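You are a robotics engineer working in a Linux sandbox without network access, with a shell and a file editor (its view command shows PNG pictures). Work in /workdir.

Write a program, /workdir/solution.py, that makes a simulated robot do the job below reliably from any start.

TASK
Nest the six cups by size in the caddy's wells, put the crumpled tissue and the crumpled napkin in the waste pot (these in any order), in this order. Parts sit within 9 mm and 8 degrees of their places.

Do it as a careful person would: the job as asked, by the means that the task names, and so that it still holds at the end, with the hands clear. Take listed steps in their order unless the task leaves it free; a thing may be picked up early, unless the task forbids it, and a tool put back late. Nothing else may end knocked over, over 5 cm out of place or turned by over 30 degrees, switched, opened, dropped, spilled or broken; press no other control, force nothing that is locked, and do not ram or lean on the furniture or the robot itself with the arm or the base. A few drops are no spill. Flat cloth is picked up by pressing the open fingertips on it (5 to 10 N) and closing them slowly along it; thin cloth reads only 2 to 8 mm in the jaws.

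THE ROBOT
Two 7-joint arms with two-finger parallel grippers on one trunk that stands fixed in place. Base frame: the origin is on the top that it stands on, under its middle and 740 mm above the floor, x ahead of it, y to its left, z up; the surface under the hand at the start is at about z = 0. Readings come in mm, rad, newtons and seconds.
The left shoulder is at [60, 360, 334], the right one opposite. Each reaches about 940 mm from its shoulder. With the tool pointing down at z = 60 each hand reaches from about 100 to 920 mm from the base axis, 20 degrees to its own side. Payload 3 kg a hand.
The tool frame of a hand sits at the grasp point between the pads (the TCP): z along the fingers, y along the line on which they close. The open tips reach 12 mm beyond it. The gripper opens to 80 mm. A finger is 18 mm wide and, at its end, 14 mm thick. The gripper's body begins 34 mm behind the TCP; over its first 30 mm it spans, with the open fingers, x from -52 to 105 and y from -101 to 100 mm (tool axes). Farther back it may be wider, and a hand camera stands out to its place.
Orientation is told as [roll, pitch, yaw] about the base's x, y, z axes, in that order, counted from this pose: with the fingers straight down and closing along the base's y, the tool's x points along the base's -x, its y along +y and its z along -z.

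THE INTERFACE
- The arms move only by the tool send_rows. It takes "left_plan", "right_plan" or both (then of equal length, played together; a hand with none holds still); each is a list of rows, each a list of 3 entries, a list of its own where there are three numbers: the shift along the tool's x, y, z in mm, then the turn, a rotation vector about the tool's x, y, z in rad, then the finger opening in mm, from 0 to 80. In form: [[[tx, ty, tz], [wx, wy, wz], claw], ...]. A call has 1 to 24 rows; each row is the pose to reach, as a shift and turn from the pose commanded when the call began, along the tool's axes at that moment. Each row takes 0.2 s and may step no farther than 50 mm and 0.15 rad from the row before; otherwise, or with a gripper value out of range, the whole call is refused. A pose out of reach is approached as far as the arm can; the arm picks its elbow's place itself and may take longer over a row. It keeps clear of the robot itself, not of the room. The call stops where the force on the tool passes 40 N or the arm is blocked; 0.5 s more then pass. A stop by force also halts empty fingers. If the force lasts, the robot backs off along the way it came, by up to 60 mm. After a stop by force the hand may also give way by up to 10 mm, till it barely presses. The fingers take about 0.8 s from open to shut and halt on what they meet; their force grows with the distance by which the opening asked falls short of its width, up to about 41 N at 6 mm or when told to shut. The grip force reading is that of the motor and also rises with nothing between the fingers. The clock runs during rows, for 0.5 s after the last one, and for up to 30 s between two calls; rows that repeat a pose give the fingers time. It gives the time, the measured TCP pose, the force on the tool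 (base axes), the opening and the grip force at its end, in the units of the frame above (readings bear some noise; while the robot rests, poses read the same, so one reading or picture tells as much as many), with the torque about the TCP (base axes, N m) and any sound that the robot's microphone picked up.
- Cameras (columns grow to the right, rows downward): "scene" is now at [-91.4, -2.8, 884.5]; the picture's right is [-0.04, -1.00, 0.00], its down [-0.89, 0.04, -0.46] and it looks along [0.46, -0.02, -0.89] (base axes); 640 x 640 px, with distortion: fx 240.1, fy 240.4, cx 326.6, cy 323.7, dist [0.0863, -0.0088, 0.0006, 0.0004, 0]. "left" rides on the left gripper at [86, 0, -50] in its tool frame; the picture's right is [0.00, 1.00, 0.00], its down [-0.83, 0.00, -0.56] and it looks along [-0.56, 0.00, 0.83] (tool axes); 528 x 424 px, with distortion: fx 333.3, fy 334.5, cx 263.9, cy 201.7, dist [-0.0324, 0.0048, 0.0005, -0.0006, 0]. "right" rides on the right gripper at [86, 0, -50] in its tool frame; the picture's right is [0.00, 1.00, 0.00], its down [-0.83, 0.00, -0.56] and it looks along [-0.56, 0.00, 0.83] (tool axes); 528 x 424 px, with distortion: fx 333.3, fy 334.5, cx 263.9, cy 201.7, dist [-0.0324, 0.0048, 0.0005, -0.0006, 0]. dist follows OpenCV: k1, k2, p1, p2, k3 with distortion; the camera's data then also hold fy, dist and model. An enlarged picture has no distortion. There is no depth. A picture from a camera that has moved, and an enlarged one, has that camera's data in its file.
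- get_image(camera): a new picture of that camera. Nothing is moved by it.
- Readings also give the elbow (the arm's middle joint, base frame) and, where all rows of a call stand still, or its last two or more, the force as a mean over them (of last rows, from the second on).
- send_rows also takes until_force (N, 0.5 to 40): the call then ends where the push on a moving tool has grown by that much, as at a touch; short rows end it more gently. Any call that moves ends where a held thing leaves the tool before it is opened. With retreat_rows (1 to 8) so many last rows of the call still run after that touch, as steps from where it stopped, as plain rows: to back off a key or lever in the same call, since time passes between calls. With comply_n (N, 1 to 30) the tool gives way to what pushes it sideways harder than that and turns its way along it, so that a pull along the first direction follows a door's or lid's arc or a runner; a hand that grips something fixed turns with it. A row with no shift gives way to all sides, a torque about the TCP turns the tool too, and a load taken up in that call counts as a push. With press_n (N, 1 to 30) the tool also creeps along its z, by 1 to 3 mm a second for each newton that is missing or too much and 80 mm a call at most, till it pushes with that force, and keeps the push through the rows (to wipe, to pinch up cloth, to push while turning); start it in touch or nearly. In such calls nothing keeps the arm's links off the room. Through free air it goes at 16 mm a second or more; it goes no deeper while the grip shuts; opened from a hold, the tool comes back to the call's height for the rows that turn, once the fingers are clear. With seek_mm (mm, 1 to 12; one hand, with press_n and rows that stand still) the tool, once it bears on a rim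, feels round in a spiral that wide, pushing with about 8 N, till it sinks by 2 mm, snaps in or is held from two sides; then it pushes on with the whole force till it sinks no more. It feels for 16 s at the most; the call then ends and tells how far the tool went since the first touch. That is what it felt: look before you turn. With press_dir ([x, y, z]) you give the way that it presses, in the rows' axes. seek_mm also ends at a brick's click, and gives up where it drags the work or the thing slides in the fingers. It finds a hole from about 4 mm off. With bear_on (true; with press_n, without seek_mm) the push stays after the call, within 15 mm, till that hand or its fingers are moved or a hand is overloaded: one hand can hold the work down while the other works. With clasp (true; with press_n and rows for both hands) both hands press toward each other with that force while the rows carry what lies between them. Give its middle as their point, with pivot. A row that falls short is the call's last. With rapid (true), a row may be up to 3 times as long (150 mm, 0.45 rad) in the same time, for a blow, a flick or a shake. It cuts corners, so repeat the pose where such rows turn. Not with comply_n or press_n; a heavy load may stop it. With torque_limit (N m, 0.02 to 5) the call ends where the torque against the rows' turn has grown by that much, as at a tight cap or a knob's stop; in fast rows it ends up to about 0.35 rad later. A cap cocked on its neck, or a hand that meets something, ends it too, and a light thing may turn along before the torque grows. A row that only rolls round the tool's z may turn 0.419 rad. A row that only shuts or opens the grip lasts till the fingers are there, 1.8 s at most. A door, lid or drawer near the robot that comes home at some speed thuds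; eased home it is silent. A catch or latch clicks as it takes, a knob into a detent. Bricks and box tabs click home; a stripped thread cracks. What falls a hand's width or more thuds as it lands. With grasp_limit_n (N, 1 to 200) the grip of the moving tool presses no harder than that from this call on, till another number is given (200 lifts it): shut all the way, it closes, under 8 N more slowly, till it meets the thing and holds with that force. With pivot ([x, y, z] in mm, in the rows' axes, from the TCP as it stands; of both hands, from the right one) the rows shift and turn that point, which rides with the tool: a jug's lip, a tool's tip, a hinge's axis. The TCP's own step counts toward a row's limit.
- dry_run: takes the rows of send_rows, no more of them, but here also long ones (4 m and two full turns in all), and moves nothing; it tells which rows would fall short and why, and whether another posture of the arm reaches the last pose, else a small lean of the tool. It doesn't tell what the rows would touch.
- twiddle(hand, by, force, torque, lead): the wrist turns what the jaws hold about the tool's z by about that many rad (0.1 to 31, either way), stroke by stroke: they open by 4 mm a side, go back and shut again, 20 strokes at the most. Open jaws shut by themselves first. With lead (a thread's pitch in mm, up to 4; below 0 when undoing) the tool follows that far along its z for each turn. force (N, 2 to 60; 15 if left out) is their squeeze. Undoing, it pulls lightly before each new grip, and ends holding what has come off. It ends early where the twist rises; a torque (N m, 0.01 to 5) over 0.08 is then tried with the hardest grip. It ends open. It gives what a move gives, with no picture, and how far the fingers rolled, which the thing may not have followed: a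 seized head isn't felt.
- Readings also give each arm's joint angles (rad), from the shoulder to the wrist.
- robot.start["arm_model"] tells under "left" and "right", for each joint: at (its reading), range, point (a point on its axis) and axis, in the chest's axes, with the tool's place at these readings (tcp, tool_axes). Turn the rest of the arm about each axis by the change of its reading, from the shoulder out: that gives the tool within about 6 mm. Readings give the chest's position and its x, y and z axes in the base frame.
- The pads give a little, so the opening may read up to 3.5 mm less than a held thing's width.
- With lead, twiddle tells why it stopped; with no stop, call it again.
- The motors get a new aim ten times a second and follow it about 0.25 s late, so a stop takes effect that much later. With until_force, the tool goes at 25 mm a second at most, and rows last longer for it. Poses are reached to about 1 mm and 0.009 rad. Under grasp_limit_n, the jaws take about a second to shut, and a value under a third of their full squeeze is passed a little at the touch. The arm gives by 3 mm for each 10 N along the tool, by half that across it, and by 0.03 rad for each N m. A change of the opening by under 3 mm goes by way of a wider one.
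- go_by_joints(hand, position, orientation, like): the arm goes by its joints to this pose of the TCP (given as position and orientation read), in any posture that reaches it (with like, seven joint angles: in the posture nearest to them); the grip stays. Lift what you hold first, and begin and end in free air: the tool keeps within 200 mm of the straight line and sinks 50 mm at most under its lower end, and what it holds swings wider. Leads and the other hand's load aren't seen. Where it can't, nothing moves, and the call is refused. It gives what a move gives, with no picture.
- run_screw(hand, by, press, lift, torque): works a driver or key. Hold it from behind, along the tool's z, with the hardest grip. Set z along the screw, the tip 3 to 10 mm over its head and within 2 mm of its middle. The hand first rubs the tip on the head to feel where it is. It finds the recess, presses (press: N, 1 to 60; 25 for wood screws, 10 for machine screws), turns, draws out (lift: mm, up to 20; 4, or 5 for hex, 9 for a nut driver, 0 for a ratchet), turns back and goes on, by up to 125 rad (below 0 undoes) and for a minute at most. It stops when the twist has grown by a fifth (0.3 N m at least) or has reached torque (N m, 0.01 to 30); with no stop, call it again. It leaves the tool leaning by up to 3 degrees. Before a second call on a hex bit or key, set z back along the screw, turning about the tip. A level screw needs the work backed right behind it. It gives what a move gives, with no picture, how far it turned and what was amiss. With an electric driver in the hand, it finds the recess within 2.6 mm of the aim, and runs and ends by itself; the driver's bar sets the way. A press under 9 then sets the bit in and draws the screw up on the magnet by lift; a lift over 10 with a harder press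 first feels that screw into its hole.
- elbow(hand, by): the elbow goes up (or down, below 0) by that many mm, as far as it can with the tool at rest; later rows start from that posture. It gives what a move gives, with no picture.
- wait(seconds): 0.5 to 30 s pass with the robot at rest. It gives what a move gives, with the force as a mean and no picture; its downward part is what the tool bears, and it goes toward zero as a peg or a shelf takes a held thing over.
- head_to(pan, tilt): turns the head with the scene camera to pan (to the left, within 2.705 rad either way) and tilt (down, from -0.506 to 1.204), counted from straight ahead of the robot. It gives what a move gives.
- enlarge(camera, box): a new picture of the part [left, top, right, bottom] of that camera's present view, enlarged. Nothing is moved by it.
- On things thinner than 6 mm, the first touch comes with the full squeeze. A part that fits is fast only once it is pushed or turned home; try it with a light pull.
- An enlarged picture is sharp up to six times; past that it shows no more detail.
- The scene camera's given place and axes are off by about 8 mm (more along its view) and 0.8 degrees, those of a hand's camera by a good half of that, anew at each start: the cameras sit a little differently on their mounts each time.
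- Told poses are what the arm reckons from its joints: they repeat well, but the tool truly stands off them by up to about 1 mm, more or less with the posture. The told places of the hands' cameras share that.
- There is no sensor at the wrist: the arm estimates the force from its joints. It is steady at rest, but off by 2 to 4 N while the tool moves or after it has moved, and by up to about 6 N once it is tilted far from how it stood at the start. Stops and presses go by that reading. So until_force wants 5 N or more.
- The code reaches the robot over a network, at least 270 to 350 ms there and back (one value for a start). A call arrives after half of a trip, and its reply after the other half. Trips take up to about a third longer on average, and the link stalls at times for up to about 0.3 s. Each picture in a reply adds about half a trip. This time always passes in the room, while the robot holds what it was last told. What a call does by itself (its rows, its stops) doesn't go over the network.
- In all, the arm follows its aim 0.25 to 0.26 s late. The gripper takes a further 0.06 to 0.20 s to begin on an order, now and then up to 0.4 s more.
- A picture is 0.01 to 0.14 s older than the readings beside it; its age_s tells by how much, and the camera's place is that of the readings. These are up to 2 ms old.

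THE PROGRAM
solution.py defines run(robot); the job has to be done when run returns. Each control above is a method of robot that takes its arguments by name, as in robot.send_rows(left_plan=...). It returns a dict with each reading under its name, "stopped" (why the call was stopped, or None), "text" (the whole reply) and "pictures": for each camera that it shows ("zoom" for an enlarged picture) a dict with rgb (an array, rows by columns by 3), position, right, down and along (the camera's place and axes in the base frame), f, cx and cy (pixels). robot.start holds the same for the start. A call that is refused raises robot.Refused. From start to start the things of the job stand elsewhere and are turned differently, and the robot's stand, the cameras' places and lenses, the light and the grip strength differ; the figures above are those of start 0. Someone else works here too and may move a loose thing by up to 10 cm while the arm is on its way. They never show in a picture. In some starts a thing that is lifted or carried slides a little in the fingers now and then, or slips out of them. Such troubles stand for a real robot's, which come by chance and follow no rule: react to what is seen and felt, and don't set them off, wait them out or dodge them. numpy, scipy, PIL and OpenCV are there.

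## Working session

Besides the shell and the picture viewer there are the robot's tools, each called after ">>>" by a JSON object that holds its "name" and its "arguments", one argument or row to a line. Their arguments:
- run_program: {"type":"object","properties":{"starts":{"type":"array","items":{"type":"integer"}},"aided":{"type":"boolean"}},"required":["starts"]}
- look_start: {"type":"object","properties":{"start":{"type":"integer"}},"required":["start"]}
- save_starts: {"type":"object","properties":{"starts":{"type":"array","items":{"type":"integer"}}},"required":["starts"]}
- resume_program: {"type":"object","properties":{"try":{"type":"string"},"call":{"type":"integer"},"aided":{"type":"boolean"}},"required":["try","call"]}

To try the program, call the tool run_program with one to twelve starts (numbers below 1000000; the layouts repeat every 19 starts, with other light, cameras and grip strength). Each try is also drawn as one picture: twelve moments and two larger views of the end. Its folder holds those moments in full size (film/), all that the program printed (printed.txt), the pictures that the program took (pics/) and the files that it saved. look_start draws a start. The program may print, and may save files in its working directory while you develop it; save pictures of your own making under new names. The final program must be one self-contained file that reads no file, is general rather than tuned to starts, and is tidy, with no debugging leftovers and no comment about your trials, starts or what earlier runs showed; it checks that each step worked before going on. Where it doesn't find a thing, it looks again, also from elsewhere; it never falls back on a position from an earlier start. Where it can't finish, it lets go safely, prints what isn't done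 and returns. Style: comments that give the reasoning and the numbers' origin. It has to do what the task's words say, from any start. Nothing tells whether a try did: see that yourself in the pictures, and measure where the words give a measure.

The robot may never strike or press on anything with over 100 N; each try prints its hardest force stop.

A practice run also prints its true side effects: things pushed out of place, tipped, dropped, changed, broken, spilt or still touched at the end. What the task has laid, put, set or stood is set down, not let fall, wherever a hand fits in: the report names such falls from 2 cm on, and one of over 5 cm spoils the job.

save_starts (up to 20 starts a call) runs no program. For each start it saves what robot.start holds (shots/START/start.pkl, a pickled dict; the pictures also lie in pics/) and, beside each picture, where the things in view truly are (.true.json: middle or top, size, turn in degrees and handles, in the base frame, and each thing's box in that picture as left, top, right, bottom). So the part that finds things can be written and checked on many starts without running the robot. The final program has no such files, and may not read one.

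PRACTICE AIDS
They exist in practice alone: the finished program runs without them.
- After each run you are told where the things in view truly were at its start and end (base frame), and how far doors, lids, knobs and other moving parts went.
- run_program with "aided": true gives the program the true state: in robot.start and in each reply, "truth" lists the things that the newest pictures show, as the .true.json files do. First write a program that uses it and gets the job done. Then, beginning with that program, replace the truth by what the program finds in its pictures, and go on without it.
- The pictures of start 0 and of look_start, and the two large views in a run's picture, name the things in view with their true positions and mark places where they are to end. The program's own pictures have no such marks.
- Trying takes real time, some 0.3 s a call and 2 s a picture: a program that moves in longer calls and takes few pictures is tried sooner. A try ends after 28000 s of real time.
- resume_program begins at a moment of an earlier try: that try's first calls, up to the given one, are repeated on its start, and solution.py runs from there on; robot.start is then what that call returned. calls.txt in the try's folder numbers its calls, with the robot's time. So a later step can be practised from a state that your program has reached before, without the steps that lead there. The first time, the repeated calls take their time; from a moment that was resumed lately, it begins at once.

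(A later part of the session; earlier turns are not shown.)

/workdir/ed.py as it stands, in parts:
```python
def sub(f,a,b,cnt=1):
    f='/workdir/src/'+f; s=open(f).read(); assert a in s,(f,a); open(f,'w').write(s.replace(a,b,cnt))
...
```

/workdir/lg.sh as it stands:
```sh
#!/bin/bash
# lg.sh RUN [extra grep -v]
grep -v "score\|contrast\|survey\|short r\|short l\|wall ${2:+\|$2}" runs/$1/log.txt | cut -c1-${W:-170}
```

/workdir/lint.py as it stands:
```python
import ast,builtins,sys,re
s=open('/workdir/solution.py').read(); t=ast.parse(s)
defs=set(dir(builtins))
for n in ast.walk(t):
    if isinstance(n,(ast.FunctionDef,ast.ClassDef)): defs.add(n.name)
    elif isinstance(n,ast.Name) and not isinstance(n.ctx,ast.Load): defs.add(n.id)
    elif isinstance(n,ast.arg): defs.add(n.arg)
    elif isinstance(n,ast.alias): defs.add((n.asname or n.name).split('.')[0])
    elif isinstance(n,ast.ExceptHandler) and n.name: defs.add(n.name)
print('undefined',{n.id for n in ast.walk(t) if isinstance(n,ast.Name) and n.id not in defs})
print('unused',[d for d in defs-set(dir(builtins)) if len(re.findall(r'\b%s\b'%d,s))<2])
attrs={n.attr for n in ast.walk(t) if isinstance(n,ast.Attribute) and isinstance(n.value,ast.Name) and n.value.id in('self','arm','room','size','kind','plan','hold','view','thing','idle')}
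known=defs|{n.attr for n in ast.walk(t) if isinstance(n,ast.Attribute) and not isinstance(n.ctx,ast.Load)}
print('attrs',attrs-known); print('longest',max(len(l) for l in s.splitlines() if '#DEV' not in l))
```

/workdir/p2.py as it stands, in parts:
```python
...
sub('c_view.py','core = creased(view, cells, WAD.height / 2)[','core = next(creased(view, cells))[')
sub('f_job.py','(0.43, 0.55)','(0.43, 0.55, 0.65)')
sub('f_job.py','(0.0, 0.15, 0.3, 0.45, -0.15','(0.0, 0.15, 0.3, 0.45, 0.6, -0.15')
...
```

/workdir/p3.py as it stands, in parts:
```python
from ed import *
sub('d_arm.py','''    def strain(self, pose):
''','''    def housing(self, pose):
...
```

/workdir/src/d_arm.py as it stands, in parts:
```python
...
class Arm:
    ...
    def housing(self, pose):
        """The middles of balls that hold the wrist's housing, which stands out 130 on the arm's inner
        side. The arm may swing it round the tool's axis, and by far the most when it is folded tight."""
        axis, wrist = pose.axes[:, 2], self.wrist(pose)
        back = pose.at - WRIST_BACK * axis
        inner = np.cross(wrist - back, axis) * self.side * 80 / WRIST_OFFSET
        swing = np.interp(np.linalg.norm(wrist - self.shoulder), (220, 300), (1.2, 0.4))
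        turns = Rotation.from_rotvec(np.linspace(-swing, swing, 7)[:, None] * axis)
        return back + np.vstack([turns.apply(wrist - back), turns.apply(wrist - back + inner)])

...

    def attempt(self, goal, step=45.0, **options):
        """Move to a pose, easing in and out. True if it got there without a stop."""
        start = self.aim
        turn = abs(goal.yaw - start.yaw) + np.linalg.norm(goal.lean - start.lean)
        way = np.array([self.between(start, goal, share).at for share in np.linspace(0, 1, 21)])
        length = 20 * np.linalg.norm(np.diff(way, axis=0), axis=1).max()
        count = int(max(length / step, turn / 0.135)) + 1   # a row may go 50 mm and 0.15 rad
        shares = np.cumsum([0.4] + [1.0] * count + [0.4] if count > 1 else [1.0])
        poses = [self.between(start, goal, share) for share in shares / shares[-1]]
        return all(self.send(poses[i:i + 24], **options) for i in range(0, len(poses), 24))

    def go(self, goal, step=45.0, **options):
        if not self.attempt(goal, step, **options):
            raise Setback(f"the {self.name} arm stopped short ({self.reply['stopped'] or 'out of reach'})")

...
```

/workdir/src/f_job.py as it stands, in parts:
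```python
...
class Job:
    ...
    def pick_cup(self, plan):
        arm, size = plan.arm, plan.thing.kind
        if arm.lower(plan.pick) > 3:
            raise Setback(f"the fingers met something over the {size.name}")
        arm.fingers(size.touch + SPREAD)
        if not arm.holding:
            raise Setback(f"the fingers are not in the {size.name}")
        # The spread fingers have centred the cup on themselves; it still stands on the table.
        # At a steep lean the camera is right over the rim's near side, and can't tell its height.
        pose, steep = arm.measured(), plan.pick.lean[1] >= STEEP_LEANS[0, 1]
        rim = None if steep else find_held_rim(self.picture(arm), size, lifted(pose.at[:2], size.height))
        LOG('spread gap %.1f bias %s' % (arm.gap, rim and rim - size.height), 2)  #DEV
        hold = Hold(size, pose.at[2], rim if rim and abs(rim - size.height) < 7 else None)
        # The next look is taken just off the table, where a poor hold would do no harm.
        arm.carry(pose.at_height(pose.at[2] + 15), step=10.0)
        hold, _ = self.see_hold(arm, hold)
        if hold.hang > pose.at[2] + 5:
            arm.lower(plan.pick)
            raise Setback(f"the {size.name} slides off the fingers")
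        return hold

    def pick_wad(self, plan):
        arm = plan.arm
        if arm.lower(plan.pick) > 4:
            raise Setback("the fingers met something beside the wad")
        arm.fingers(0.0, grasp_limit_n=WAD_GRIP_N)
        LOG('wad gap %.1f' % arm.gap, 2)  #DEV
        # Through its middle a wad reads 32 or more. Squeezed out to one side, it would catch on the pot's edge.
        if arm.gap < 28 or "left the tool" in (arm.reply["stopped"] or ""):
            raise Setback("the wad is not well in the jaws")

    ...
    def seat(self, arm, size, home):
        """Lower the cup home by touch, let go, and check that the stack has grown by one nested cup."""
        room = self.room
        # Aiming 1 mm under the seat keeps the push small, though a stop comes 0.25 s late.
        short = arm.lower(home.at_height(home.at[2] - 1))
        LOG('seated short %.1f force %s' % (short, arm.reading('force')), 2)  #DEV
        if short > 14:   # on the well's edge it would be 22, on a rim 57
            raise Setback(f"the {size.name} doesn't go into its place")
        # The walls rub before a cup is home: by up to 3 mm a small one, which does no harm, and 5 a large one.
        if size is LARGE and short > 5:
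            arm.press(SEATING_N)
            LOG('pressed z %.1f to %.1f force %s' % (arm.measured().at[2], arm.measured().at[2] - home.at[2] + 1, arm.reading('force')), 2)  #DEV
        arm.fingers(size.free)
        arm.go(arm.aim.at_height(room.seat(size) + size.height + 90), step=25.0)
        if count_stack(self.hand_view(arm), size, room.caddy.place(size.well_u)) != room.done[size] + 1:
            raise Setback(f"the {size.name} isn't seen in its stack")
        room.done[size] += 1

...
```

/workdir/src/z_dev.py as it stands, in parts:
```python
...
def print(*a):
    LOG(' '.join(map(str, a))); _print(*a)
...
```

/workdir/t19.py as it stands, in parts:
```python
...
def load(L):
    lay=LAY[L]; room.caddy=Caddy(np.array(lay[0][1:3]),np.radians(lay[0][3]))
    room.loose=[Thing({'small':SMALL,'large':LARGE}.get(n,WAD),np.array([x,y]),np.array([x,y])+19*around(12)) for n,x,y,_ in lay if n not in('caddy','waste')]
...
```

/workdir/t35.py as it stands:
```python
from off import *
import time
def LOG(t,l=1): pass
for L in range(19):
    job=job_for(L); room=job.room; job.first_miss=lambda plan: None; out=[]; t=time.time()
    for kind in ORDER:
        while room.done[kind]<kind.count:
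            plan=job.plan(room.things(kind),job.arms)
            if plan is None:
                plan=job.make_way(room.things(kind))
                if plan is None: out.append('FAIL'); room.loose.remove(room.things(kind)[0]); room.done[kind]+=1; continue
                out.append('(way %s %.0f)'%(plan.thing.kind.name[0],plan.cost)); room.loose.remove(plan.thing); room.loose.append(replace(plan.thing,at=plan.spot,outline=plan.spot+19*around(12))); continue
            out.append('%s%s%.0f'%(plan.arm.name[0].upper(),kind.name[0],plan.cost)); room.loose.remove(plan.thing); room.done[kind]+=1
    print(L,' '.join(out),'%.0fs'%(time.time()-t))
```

```bash
cd /workdir; for s in 101 102 103 105 108; do echo == $s; W=190 ./lg.sh 035_start$s "ring again\|seen \|true:\|hold slid\|mouth\|dry \|spread\|stack off\|pot edge"; done
```

```text
== 101
  80.9 #40 calibrated 29 rings misfit 1.11 [('scene', 8), ('left', 11), ('right', 10)]
  88.5 #45 plan right small cup at [ 486. -134.] cost 0.5 pick yaw 0.26 lean 0.00 room 36 place yaw 0.26 lean [0. 0.] z 80 room 44 refusals 0 spot None
 125.3 #63 seated short 1.5 force [2.5 1.9 1.2]
 137.1 #72 plan left small cup at [513.  49.] cost 0.8 pick yaw -1.31 lean 0.15 room 29 place yaw -1.31 lean [0.   0.15] z 89 room 34 refusals 0 spot None
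 175.0 #90 seated short 4.0 force [-0.7  0.2  0.4]
 194.1 #100 plan left small cup at [122. -89.] cost 1.4 pick yaw 0.00 lean 0.15 room 82 place yaw -1.31 lean [0.   0.15] z 98 room 34 refusals 0 spot None
 231.0 #119 seated short 4.2 force [-1.4 -0.2 -0.1]
 245.0 #129 plan left large cup at [576. 171.] cost 0.5 pick yaw -2.62 lean 0.00 room 37 place yaw -2.62 lean [0. 0.] z 165 room 44 refusals 0 spot None
 285.1 #148 seated short 0.7 force [ 0.6 -1.1  4.6]
 302.7 #158 plan left large cup at [ 332. -246.] cost 0.7 pick yaw -1.83 lean 0.00 room 40 place yaw -1.83 lean [0. 0.] z 178 room 41 refusals 0 spot None
 339.4 #176 seated short 5.8 force [-2.2 -0.7  2.9]
 342.2 #177 under load z 179.9 force [-3.2  2.2 28. ]
 343.2 #178 pressed z 179.9 to 3.0 force [-0.6 -2.1  7. ]
 361.4 #189 plan left large cup at [106. 142.] cost 4.8 pick yaw -1.31 lean 0.30 room 132 place yaw -1.57 lean [0.  0.3] z 191 room 30 refusals 1 spot None
 399.2 #207 seated short 11.6 force [-0.9  2.1  2.3]
 402.0 #208 under load z 194.7 force [-3.6  4.5 27.7]
 403.0 #209 pressed z 195.0 to 6.9 force [ 0.1 -0.3  4.1]
 413.5 #217 plan left paper wad at [316. 342.] cost 10.2 pick yaw 0.00 lean 0.45 room 37 place yaw -2.02 lean [-0.  -0.1] z 48 room 10 refusals 0 spot None
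 420.6 #220 plan left paper wad at [316. 346.] cost 10.4 pick yaw 0.00 lean 0.45 room 37 place yaw -2.02 lean [-0.  -0.1] z 48 room 10 refusals 0 spot None
 431.1 #226 wad gap 36.4
 439.1 #230 plan left paper wad at [316. 346.] cost 6.1 pick yaw -2.02 lean -0.10 room 127 place yaw -2.04 lean [-0.  -0.1] z 48 room 10 refusals 0 spot None
 448.5 #236 pot gap 36.1 z 49.8 short -0.7
 455.3 #241 pot change [4292, 3282, 2150, 1058]
 465.7 #247 plan right paper wad at [ 456. -301.] cost 9.7 pick yaw 1.31 lean 0.00 room 54 place yaw 1.12 lean [0.  0.3] z 57 room 10 refusals 0 spot None
 472.6 #250 plan right paper wad at [ 458. -302.] cost 6.2 pick yaw 1.57 lean 0.00 room 54 place yaw 1.12 lean [0.  0.3] z 57 room 10 refusals 0 spot None
 478.0 #253 wad core 1.00
 483.9 #256 wad gap 32.4
 490.1 #260 plan right paper wad at [ 458. -302.] cost 5.8 pick yaw 1.12 lean 0.30 room 126 place yaw 1.11 lean [0.  0.3] z 57 room 10 refusals 0 spot None
 499.4 #266 pot gap 32.2 z 59.9 short 2.9
 506.8 #271 pot change [3298, 2452, 1983, 1297]
 522.4 #279 recount small cup 3
 524.9 #282 recount large cup 3
 531.8 #284 The job is done.
== 102
  85.3 #40 calibrated 34 rings misfit 0.90 [('scene', 8), ('left', 12), ('right', 14)]
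  93.7 #45 plan right small cup at [427. -52.] cost 0.5 pick yaw 0.26 lean 0.00 room 44 place yaw 0.26 lean [0. 0.] z 80 room 44 refusals 0 spot None
 127.5 #63 seated short 0.8 force [-0.6  0.2 -0.3]
 139.5 #72 plan right small cup at [531. -14.] cost 0.6 pick yaw 0.26 lean 0.00 room 54 place yaw 0.26 lean [0. 0.] z 89 room 39 refusals 0 spot None
 174.8 #90 seated short 5.6 force [0.  0.  0.8]
 193.8 #100 plan left small cup at [ 163. -144.] cost 1.5 pick yaw 0.00 lean 0.15 room 35 place yaw -1.31 lean [0.   0.15] z 98 room 34 refusals 0 spot None
 230.0 #118 seated short 5.7 force [ 2.2 -2.3 -0.6]
 244.3 #128 plan right large cup at [ 434. -255.] cost 0.4 pick yaw 0.52 lean 0.00 room 134 place yaw 0.52 lean [0. 0.] z 165 room 53 refusals 0 spot None
 281.8 #146 seated short 1.0 force [-0.6  0.   1.9]
 292.5 #154 plan left large cup at [631. 148.] cost 1.4 pick yaw -2.36 lean 0.15 room 24 place yaw -1.83 lean [0.   0.15] z 178 room 36 refusals 0 spot None
 336.6 #173 seated short 4.7 force [ 0.4 -0.5  2.5]
 353.0 #207 plan left large cup at [198. 240.] cost 6.8 pick yaw -0.79 lean 0.43 room 32 place yaw -0.79 lean [0.   0.43] z 151 room 70 refusals 1 spot [440.   0.]
 406.3 #229 plan right large cup at [438.   4.] cost 0.5 pick yaw 1.83 lean 0.00 room 39 place yaw 1.83 lean [0. 0.] z 191 room 41 refusals 0 spot None
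 446.4 #247 seated short 4.8 force [-0.2  1.1 -0.8]
 457.1 #255 plan left paper wad at [506. 236.] cost 8.4 pick yaw -2.36 lean 0.00 room 45 place yaw -1.66 lean [0.  0.2] z 53 room 12 refusals 0 spot None
 467.4 #259 plan left paper wad at [510. 236.] cost 8.6 pick yaw -1.31 lean 0.00 room 50 place yaw -1.66 lean [0.  0.2] z 53 room 12 refusals 0 spot None
 480.5 #265 wad gap 33.8
 486.8 #269 plan left paper wad at [510. 231.] cost 6.7 pick yaw -1.66 lean 0.20 room 125 place yaw -1.65 lean [0.  0.2] z 53 room 12 refusals 0 spot None
 496.3 #275 pot gap 32.5 z 53.0 short -0.1
 503.2 #280 pot change [3820, 2559, 1847, 952]
 518.1 #287 plan left paper wad at [ 284. -257.] cost 8.9 pick yaw -2.88 lean 0.00 room 33 place yaw -1.66 lean [0.  0.3] z 57 room 10 refusals 0 spot None
 526.4 #291 plan left paper wad at [ 291. -260.] cost 5.9 pick yaw -2.62 lean 0.00 room 40 place yaw -1.66 lean [0.  0.3] z 57 room 10 refusals 0 spot None
 538.5 #297 wad gap 32.0
 547.0 #302 plan left paper wad at [ 285. -258.] cost 5.8 pick yaw -1.66 lean 0.30 room 129 place yaw -1.66 lean [0.  0.3] z 57 room 10 refusals 0 spot None
 555.9 #308 pot gap 32.0 z 60.9 short 3.9
 564.1 #313 pot change [2581, 1991, 1664, 1377]
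 580.8 #321 recount small cup 3
 583.3 #324 recount large cup 3
 590.3 #326 The job is done.
== 103
  84.1 #40 calibrated 32 rings misfit 1.09 [('scene', 8), ('left', 12), ('right', 12)]
  92.5 #45 plan left small cup at [414. 139.] cost 0.8 pick yaw -1.31 lean 0.15 room 27 place yaw -1.31 lean [0.   0.15] z 80 room 39 refusals 0 spot None
 128.9 #63 seated short 1.0 force [ 0.1 -0.7  1.3]
 141.5 #72 plan left small cup at [409. -85.] cost 1.8 pick yaw -1.83 lean 0.00 room 22 place yaw -1.83 lean [0. 0.] z 89 room 39 refusals 0 spot None
 177.9 #90 seated short 3.7 force [ 1.3 -0.7  0.6]
 196.1 #100 plan left small cup at [ 273. -240.] cost 2.9 pick yaw -0.26 lean 0.00 room 21 place yaw -1.31 lean [0. 0.] z 98 room 39 refusals 0 spot None
 229.0 #118 seated short 4.3 force [0.5 0.6 0.7]
 243.0 #128 plan right large cup at [ 393. -212.] cost 0.6 pick yaw 0.52 lean 0.15 room 130 place yaw 0.52 lean [0.   0.15] z 165 room 51 refusals 0 spot None
 281.5 #146 seated short 1.2 force [-0.2  0.4  0.6]
 292.6 #154 plan left large cup at [471. 274.] cost 1.7 pick yaw -1.31 lean 0.30 room 93 place yaw -0.79 lean [0.  0.3] z 178 room 30 refusals 0 spot None
 334.4 #172 seated short 6.4 force [0.3 1.  1.6]
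 337.2 #173 under load z 179.0 force [-1.6  2.5 26.4]
 338.2 #174 pressed z 179.1 to 1.0 force [ 3.8 -0.8  2.9]
 353.6 #207 plan left large cup at [229. 325.] cost 7.1 pick yaw 0.00 lean 0.55 room 39 place yaw 0.00 lean [0.   0.55] z 151 room 124 refusals 0 spot [440.   0.]
 404.6 #229 plan right large cup at [427.   0.] cost 0.5 pick yaw 0.52 lean 0.00 room 61 place yaw 0.52 lean [0. 0.] z 191 room 41 refusals 0 spot None
 445.8 #247 seated short 3.1 force [2.  0.1 2.8]
 456.9 #255 plan left paper wad at [358. 296.] cost 9.0 pick yaw 0.26 lean 0.30 room 31 place yaw -1.54 lean [0.  0.2] z 53 room 12 refusals 0 spot None
 463.6 #258 plan left paper wad at [359. 297.] cost 10.2 pick yaw 0.26 lean 0.30 room 32 place yaw -1.54 lean [0.  0.2] z 53 room 12 refusals 0 spot None
 474.6 #264 wad gap 37.5
 481.7 #268 plan left paper wad at [358. 298.] cost 6.7 pick yaw -1.54 lean 0.20 room 125 place yaw -1.53 lean [0.  0.2] z 53 room 12 refusals 0 spot None
 491.2 #274 pot gap 37.5 z 53.1 short 0.2
 498.1 #279 pot change [2738, 2021, 1597, 870]
 513.1 #286 plan left paper wad at [ 258. -334.] cost 11.8 pick yaw 0.00 lean 0.45 room 37 place yaw -1.54 lean [0.  0.3] z 57 room 10 refusals 0 spot None
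 521.8 #290 plan left paper wad at [ 258. -334.] cost 11.0 pick yaw 0.00 lean 0.45 room 37 place yaw -1.54 lean [0.  0.3] z 57 room 10 refusals 0 spot None
 533.1 #296 wad gap 32.7
 542.1 #301 plan left paper wad at [ 256. -333.] cost 5.7 pick yaw -1.54 lean 0.30 room 127 place yaw -1.53 lean [0.  0.3] z 57 room 10 refusals 0 spot None
 550.8 #307 pot gap 32.7 z 57.0 short 0.1
 558.3 #312 pot change [2056, 1477, 1261, 953]
 577.9 #320 recount small cup 3
 580.4 #323 recount large cup 3
 587.9 #325 The job is done.
== 105
  84.5 #40 calibrated 33 rings misfit 0.74 [('scene', 8), ('left', 12), ('right', 13)]
  92.7 #45 plan right small cup at [543. -96.] cost 0.6 pick yaw 0.00 lean 0.00 room 30 place yaw 0.00 lean [0. 0.] z 80 room 44 refusals 0 spot None
 128.0 #63 seated short 0.9 force [-0.8  0.   0.7]
 139.9 #72 plan right small cup at [553.  -0.] cost 0.6 pick yaw 0.79 lean 0.00 room 41 place yaw 0.79 lean [0. 0.] z 89 room 39 refusals 0 spot None
 178.5 #90 seated short 5.0 force [-0.6 -0.9  0. ]
 195.9 #100 plan left small cup at [ 343. -314.] cost 1.7 pick yaw -3.67 lean 0.15 room 23 place yaw -3.14 lean [0.   0.15] z 98 room 34 refusals 0 spot None
 235.9 #119 seated short 1.1 force [ 0.2 -0.2  3. ]
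 253.1 #130 plan right large cup at [ 472. -282.] cost 0.4 pick yaw 0.26 lean 0.00 room 118 place yaw 0.26 lean [0. 0.] z 165 room 82 refusals 0 spot None
 290.3 #148 seated short 1.1 force [ 1.9 -0.3  3.7]
 300.6 #156 plan left large cup at [545. 176.] cost 0.5 pick yaw -0.00 lean 0.00 room 80 place yaw 0.00 lean [0. 0.] z 178 room 41 refusals 0 spot None
 340.8 #174 seated short 3.4 force [0.5 0.4 0.7]
 357.0 #183 plan right large cup at [206. 187.] cost 2.1 pick yaw 0.00 lean 0.30 room 75 place yaw 0.26 lean [0.  0.3] z 191 room 30 refusals 0 spot None
 395.6 #201 seated short 6.5 force [-0.1  0.9  1.9]
 398.4 #202 under load z 191.6 force [-1.1 -1.3 28.7]
 399.4 #203 pressed z 191.4 to 0.2 force [2.  2.  7.8]
 411.4 #212 plan right paper wad at [405. 281.] cost 8.4 pick yaw 3.67 lean 0.15 room 38 place yaw 1.61 lean [-0.  -0.1] z 48 room 10 refusals 0 spot None
 424.1 #216 plan right paper wad at [408. 282.] cost 9.3 pick yaw 3.40 lean 0.15 room 46 place yaw 1.61 lean [-0.  -0.1] z 48 room 10 refusals 0 spot None
 435.4 #222 wad gap 33.8
 442.7 #226 plan right paper wad at [409. 280.] cost 6.0 pick yaw 1.61 lean -0.10 room 126 place yaw 1.62 lean [-0.  -0.1] z 48 room 10 refusals 0 spot None
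 452.6 #232 pot gap 33.0 z 48.1 short 0.3
 459.6 #237 pot change [2773, 1900, 1271, 756]
 469.0 #243 plan right paper wad at [ 210. -310.] cost 18.7 pick yaw 1.05 lean 0.60 room 26 place yaw 1.61 lean [-0.  -0.2] z 62 room 14 refusals 0 spot None
 476.6 #246 plan right paper wad at [ 212. -310.] cost 16.5 pick yaw 1.05 lean 0.60 room 26 place yaw 1.61 lean [-0.  -0.2] z 62 room 14 refusals 0 spot None
 487.4 #252 wad gap 40.3
 493.8 #256 plan right paper wad at [ 203. -308.] cost 6.6 pick yaw 1.61 lean -0.20 room 121 place yaw 1.63 lean [-0.  -0.2] z 62 room 14 refusals 0 spot None
 503.1 #262 pot gap 40.0 z 62.1 short 0.3
 510.4 #267 pot change [2774, 2392, 2106, 1680]
 528.4 #275 recount small cup 3
 539.6 #280 recount large cup 3
 546.3 #282 The job is done.
== 108
  83.5 #40 calibrated 32 rings misfit 0.79 [('scene', 8), ('left', 13), ('right', 11)]
  91.7 #45 plan right small cup at [581.  78.] cost 0.7 pick yaw 1.31 lean 0.00 room 31 place yaw 1.31 lean [0. 0.] z 80 room 44 refusals 0 spot None
 130.6 #63 seated short 1.0 force [-2.  -0.3  3.1]
 142.9 #72 plan right small cup at [466.  -4.] cost 0.8 pick yaw 1.05 lean 0.15 room 36 place yaw 1.05 lean [0.   0.15] z 89 room 34 refusals 0 spot None
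 181.2 #90 seated short 4.3 force [-1.7 -0.9  0.8]
 193.7 #99 plan left small cup at [ 296. -133.] cost 0.8 pick yaw -1.57 lean 0.15 room 57 place yaw -1.57 lean [0.   0.15] z 98 room 34 refusals 0 spot None
 207.4 #104 Setback: the small cup is no longer where it was.
 222.5 #111 plan left small cup at [ 237. -200.] cost 1.4 pick yaw -0.26 lean 0.15 room 53 place yaw -0.26 lean [0.   0.15] z 98 room 34 refusals 0 spot None
 255.5 #129 seated short 3.7 force [-1.  -0.5  0.6]
 276.5 #140 plan right large cup at [ 505. -151.] cost 0.5 pick yaw 0.52 lean 0.00 room 120 place yaw 0.52 lean [0. 0.] z 165 room 42 refusals 0 spot None
 311.5 #158 seated short 1.2 force [-1.1 -1.1  3.5]
 332.2 #168 plan right large cup at [516. 225.] cost 1.9 pick yaw 3.40 lean 0.30 room 93 place yaw 2.36 lean [0.  0.3] z 178 room 30 refusals 0 spot None
 372.4 #187 seated short -0.1 force [-1.  -1.7  1.1]
 392.1 #199 plan right large cup at [216. 298.] cost 26.7 pick yaw 2.62 lean -0.18 room 26 place yaw 2.36 lean [ 0.   -0.18] z 191 room 35 refusals 1 spot None
 434.4 #219 seated short 6.0 force [-0.6 -1.4  3.4]
 437.2 #220 under load z 195.5 force [-3.7 -3.7 30.5]
 438.2 #221 pressed z 195.9 to 5.4 force [ 1.1 -0.3 11.1]
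 452.1 #231 plan left paper wad at [386. 408.] cost 8.5 pick yaw 0.52 lean 0.15 room 49 place yaw -1.44 lean [0.  0.2] z 53 room 12 refusals 0 spot None
 459.9 #234 plan left paper wad at [387. 413.] cost 7.8 pick yaw 0.52 lean 0.15 room 49 place yaw -1.44 lean [0.  0.2] z 53 room 12 refusals 0 spot None
 470.8 #240 wad gap 32.4
 477.8 #244 plan left paper wad at [388. 413.] cost 7.0 pick yaw -1.44 lean 0.20 room 125 place yaw -1.43 lean [0.  0.2] z 53 room 12 refusals 0 spot None
 487.1 #250 pot gap 32.4 z 53.3 short 0.6
 494.5 #255 pot change [3777, 2912, 2166, 1261]
 509.6 #263 plan right paper wad at [ 299. -293.] cost 12.4 pick yaw -0.00 lean 0.45 room 37 place yaw 1.70 lean [-0.  -0.2] z 62 room 14 refusals 1 spot None
 513.8 #266 plan right paper wad at [ 302. -296.] cost 11.0 pick yaw 0.79 lean 0.45 room 37 place yaw 1.70 lean [-0.  -0.2] z 62 room 14 refusals 0 spot None
 525.6 #272 wad gap 39.6
 532.0 #276 plan right paper wad at [ 300. -296.] cost 6.7 pick yaw 1.70 lean -0.20 room 120 place yaw 1.72 lean [-0.  -0.2] z 62 room 14 refusals 0 spot None
 540.8 #282 pot gap 39.6 z 62.1 short 0.2
 548.1 #287 pot change [2420, 1793, 1446, 1099]
 564.5 #295 recount small cup 3
 566.9 #298 recount large cup 3
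 574.3 #300 The job is done.
```

```bash
cd /workdir; python3 - <<'E'
import numpy as np
np.set_printoptions(linewidth=220,suppress=True,precision=2)
A=np.load('runs/035_start130/swing.npy')
for r in A[(A[:,0]>=126)&(A[:,0]<=137)|(A[:,0]>=165)&(A[:,0]<=182)]: print(int(r[0]),r[2:5].round(),r[5:7],r[7].round(),r[8].round(2),r[9:16],r[16:].round())
E
sed -n 125,140p runs/035_start130/calls.txt
```

```text
127 [ 222. -368.  251.] [0.01 0.55] 240.0 -0.12 [ 0.12 -0.82 -0.16  2.95 -0.1   1.55  0.07] [-112. -394.  609.]
129 [ 223. -368.  250.] [-0.    0.55] 240.0 -0.12 [ 0.12 -0.81 -0.16  2.95 -0.09  1.55  0.07] [-111. -394.  610.]
130 [ 223. -368.  107.] [0.   0.55] 197.0 -0.59 [ 0.96 -0.71 -1.34  3.03 -0.79  1.18  0.55] [  17. -563.  586.]
132 [ 223. -366.  107.] [0.   0.55] 196.0 -0.58 [ 0.97 -0.71 -1.33  3.03 -0.79  1.18  0.56] [  18. -563.  586.]
133 [ 223. -366.  103.] [0.   0.55] 196.0 -0.58 [ 0.99 -0.69 -1.36  3.03 -0.8   1.15  0.56] [  25. -561.  589.]
134 [ 223. -366.  103.] [0.   0.55] 196.0 -0.58 [ 0.99 -0.69 -1.36  3.03 -0.8   1.15  0.56] [  24. -561.  589.]
135 [ 223. -367.  152.] [0.   0.55] 200.0 -0.59 [ 0.84 -0.89 -1.14  3.02 -0.7   1.39  0.56] [ -33. -577.  560.]
136 [ 532. -648.  474.] [-0.55  0.  ] 580.0 -0.38 [ 1.15 -0.54 -1.36  1.71 -0.53  1.56  0.38] [  73. -527.  615.]
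166 [ 222. -367.  251.] [0.   0.55] 240.0 0.03 [-0.1  -0.81  0.09  2.95  0.03  1.55 -0.07] [-111. -335.  611.]
168 [ 222. -367.  251.] [0.   0.55] 241.0 0.03 [-0.1  -0.81  0.09  2.95  0.03  1.55 -0.07] [-111. -335.  611.]
169 [ 223. -366.  107.] [-0.    0.55] 195.0 0.61 [-1.04 -0.76  1.38  3.03  0.82  1.2  -0.63] [  25. -141.  573.]
171 [ 223. -366.  107.] [-0.    0.55] 196.0 0.61 [-1.04 -0.76  1.38  3.03  0.82  1.2  -0.63] [  26. -141.  573.]
172 [ 222. -366.   66.] [-0.    0.55] 201.0 0.62 [-1.28 -0.61  1.66  3.01  0.9   0.99 -0.64] [  86. -156.  588.]
173 [ 224. -367.   67.] [-0.    0.54] 200.0 0.63 [-1.28 -0.63  1.66  3.    0.91  1.   -0.64] [  83. -153.  586.]
174 [ 224. -366.   82.] [-0.    0.55] 199.0 0.61 [-1.17 -0.67  1.54  3.02  0.86  1.07 -0.63] [  61. -150.  584.]
176 [ 223. -367.  250.] [-0.    0.54] 239.0 0.61 [-0.85 -1.14  0.86  2.92  0.47  1.72 -0.65] [ -68. -120.  515.]
177 [521. -79. 250.] [0.   0.55] 572.0 0.61 [-1.68 -0.85  1.82  1.71  0.83  1.84 -0.05] [ 167. -119.  526.]
178 [520. -80.  91.] [0.   0.55] 557.0 0.62 [-1.77 -1.05  2.03  1.77  1.    1.62 -0.13] [191. -89. 460.]
179 [520. -80.  91.] [0.   0.55] 557.0 0.62 [-1.77 -1.05  2.03  1.77  1.    1.62 -0.13] [190. -88. 460.]
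180 [520. -79.  68.] [0.   0.55] 558.0 0.63 [-1.78 -1.08  2.06  1.76  1.03  1.6  -0.14] [194. -85. 449.]
181 [520. -79.  68.] [0.   0.55] 558.0 0.62 [-1.78 -1.08  2.06  1.76  1.03  1.6  -0.14] [194. -85. 449.]
182 [519. -80. 250.] [0.   0.55] 570.0 0.62 [-1.68 -0.84  1.83  1.72  0.83  1.83 -0.04] [ 166. -120.  529.]
125 221.2 s dry_run
126 221.9 s dry_run
127 225.6 s send_rows
128 226.0 s get_image
129 227.6 s send_rows
130 230.2 s send_rows
131 230.6 s get_image
132 231.9 s send_rows
133 233.2 s send_rows
134 234.3 s send_rows
135 235.8 s send_rows
136 239.4 s send_rows
137 243.4 s go_by_joints
138 243.8 s enlarge
139 244.3 s enlarge
140 248.9 s go_by_joints
```

```bash
cd /workdir; cat > p4.py <<'E'
from ed import *
sub('d_arm.py','(220, 300), (1.2, 0.4))','(280, 400), (1.1, 0.6))')
sub('d_arm.py','''    def attempt(self, goal, step=45.0, **options):
        """Move to a pose, easing in and out. True if it got there without a stop."""
        start = self.aim
''','''    def glide(self, goal, step, **options):
        """Move to a pose, easing in and out. True if it got there without a stop."""
        start = self.aim
''')
sub('d_arm.py','''    def go(self, goal, step=45.0, **options):
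''','''    def attempt(self, goal, step=45.0, **options):
        """The same; but with a joint at its limit the arm can fall short, and yet get there in further calls."""
        for _ in range(3):
            arrived = self.glide(goal, step, **options)
            if arrived or self.reply["stopped"]:
                break
        return arrived

    def go(self, goal, step=45.0, **options):
''')
sub('f_job.py','if short > 14:','if short > 17:')
sub('f_job.py','f"the fingers met something over the {size.name}"','f"the fingers don\'t get down into the {size.name}"')
sub('f_job.py','"the fingers met something beside the wad"','"the fingers don\'t get down beside the wad"')
E
python3 p4.py; sed -i 's/^def LOG(t,l=1): pass/import vis; vis.LOG=lambda t,l=1: None/' t35.py; python3 t35.py; python3 build.py; python3 lint.py; grep -h "hold slid" runs/0[23]*/log.txt | awk '{print $5}' | sort -g | uniq -c | tr '\n' ';'; grep -l "lost what\|left the tool" runs/*/log.txt
```

```text
0 Rs0 Ls1 Ls3 Rl0 Ll1 Rl1 Lp9 Lp9 4s
1 Ls1 Ls2 Ls17 Rl0 Ll1 Ll2 Lp9 Rp11 5s
2 Ls1 Ls1 Ls17 Rl0 Ll0 Rl1 Lp7 Lp8 5s
3 Ls1 Ls1 Ls1 Rl0 Ll0 Rl4 Lp7 Rp14 5s
4 Rs1 Rs1 Ls2 Ll0 Rl1 Rl1 Lp12 Lp11 5s
5 Ls1 Ls1 Ls36 Ll0 Ll1 Rl1 Lp20 Rp23 5s
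6 Rs0 Ls1 Ls1 Ll1 Ll1 Rl4 Rp7 Rp8 5s
7 Rs0 Rs1 Ls1 Rl0 Ll1 Rl11 Lp7 Lp7 5s
8 Ls1 Ls2 Ls3 Rl1 Ll2 Rl18 Lp8 Lp9 4s
9 Ls0 Ls1 Ls5 Rl0 Rl1 Ll1 Lp8 Lp8 6s
10 Rs1 Rs1 Ls2 Rl0 Ll1 Rl2 Rp7 Rp15 5s
11 Ls1 Ls3 Ls5 Rl0 Ll1 Rl2 Rp6 Lp7 5s
12 Ls1 Ls1 Ls19 Ll1 Rl2 Rl16 Lp6 Rp12 4s
13 Rs1 Rs1 Ls1 Rl0 Rl2 Rl21 Lp7 Lp7 5s
14 Ls1 Ls1 Ls24 Ll1 Ll1 Rl2 Lp7 Rp8 4s
15 Rs1 Rs1 Ls2 Rl1 Ll2 Rl3 Lp8 Rp14 5s
16 Ls1 Ls1 Ls26 Ll1 Ll1 Rl3 Rp9 Rp8 4s
17 Ls0 Rs1 Ls7 Rl1 Rl1 Rl22 Lp7 Lp9 4s
18 Rs1 Rs1 Ls3 Rl0 Rl1 Rl1 Lp9 Lp9 5s
1468 lines
undefined set()
unused ['__getattr__']
attrs set()
longest 257
      8 None;      1 -8.0;      1 -5.5;      2 -5.0;      1 -4.5;      2 -4.0;      3 -3.5;      2 -3.0;      6 -2.5;      5 -2.0;      8 -1.5;     23 -1.0;     91 -0.5;    119 0.0;     69 0.5;     21 1.0;      7 1.5;      1 2.0;      3 2.5;      2 3.0;      1 3.5;      1 4.5;      1 5.5;      1 7.5;runs/029_start14/log.txt
```

```bash
cd /workdir; grep -B6 -A6 "lost what\|left the tool" runs/029_start14/log.txt | cut -c1-220; grep -A1 "hold slid" runs/0[23]*/log.txt | grep -A1 "hold slid -\?[3-9]" | cut -c1-150
```

```text
 752.2 #456 caddy score scene 1.06
 752.2 #456 survey caddy [ 231. -133.] -36 err (([-0., -0.]), (0.0)) p[ 438 -420]e1
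 752.2 #457 plan right paper wad at [ 438. -420.] cost 12.6 pick yaw -0.52 lean 0.00 room 54 place yaw -0.63 lean [0.  0.3] z 57 room 10 refusals 0
 759.0 #459 seen paper wad [ 436.5 -419.5] err [-0.5  1.5]
 759.0 #460 plan right paper wad at [ 436. -420.] cost 10.9 pick yaw 0.79 lean 0.00 room 54 place yaw -0.63 lean [0.  0.3] z 57 room 10 refusals 0
 766.4 #463 seen paper wad [ 438.5 -419.5] err [1.5 1.5]
 772.5 #466 STOP send_rows stopped in row 1 (right hand): the held thing left the tool; the commanded pose is now the measured one
 772.5 #466 short right goal [ 438.6 -419.6   20.9] now [ 438.6 -419.9   20.9]: stopped in row 1 (right hand): the held thing left the tool; the commanded pose is now the measured one
 772.5 #466 wad gap 26.3
 779.3 #469 caddy score right 0.88
 779.3 #470 plan right paper wad at [ 438. -420.] cost 8.8 pick yaw -0.63 lean 0.30 room 129 place yaw -0.63 lean [0.  0.3] z 57 room 10 refusals 0
 784.4 #474 pot edge 14 points, [1.56 1.93]
 788.3 #476 short right goal [ 289.  -175.3   57. ] now [ 288.5 -175.6   81.2]: stopped in row 4 (right hand): the force on the tool changed by as much as was asked; the commanded pose now lies on the row's line, as far 
 788.3 #476 pot gap 25.9 z 81.2 short 24.2
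runs/029_start1/log.txt: 421.9 #245 hold slid 3.5 gap 54.6
runs/029_start1/log.txt- 421.9 #245 foot contrast 0.41
--
runs/029_start1/log.txt: 423.6 #247 hold slid -3.5 gap 54.6
runs/029_start1/log.txt- 423.6 #247 foot contrast 0.49
--
runs/029_start1/log.txt: 428.8 #253 hold slid -5.0 gap 54.6
runs/029_start1/log.txt- 428.8 #253 foot contrast 0.47
--
runs/029_start1/log.txt: 431.3 #257 hold slid -3.5 gap 54.6
runs/029_start1/log.txt- 431.3 #257 foot contrast 0.73
--
runs/029_start1/log.txt: 432.8 #259 hold slid -3.0 gap 54.6
runs/029_start1/log.txt- 432.8 #259 foot contrast 0.86
--
runs/029_start1/log.txt: 442.2 #266 hold slid 3.0 gap 54.6
runs/029_start1/log.txt- 442.2 #266 foot contrast 0.48
--
runs/029_start1/log.txt: 548.3 #321 hold slid -3.0 gap 54.0
runs/029_start1/log.txt- 548.3 #321 foot contrast 0.28
--
runs/029_start1/log.txt: 629.6 #364 hold slid 3.0 gap 54.0
runs/029_start1/log.txt- 629.6 #364 foot contrast 0.37
--
runs/029_start12/log.txt: 326.2 #289 hold slid 7.5 gap 22.1
runs/029_start12/log.txt- 326.2 #289 foot contrast 0.20
--
runs/029_start12/log.txt: 332.8 #292 hold slid -8.0 gap 22.4
runs/029_start12/log.txt- 332.8 #292 foot contrast 0.27
--
runs/029_start12/log.txt: 668.3 #556 hold slid 4.5 gap 53.8
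runs/029_start12/log.txt- 668.3 #556 foot contrast 0.00
--
runs/029_start14/log.txt: 293.1 #207 hold slid -5.5 gap 21.1
runs/029_start14/log.txt- 293.1 #207 foot contrast 0.42
--
runs/029_start14/log.txt: 513.9 #318 hold slid -5.0 gap 53.3
runs/029_start14/log.txt- 513.9 #318 foot contrast 0.73
--
runs/029_start14/log.txt: 516.5 #322 hold slid -3.5 gap 53.3
runs/029_start14/log.txt- 516.5 #322 foot contrast 0.76
--
runs/029_start14/log.txt: 585.5 #363 hold slid -4.0 gap 53.3
runs/029_start14/log.txt- 585.5 #363 foot contrast 0.69
--
runs/029_start14/log.txt: 588.0 #367 hold slid -4.5 gap 53.6
runs/029_start14/log.txt- 588.0 #367 foot contrast 0.62
--
runs/035_start108/log.txt: 362.4 #183 hold slid 5.5 gap 53.7
runs/035_start108/log.txt- 362.4 #183 mouth (([257.1, 150.2]), ([-1.6, -0.6]), (0.25), (0.44))
--
runs/035_start130/log.txt: 534.9 #299 hold slid -4.0 gap 52.4
runs/035_start130/log.txt- 534.9 #299    true: mid err [3.1 1.2 4.2] tilt 3 (seen 0.0) foot z err 7.2
```

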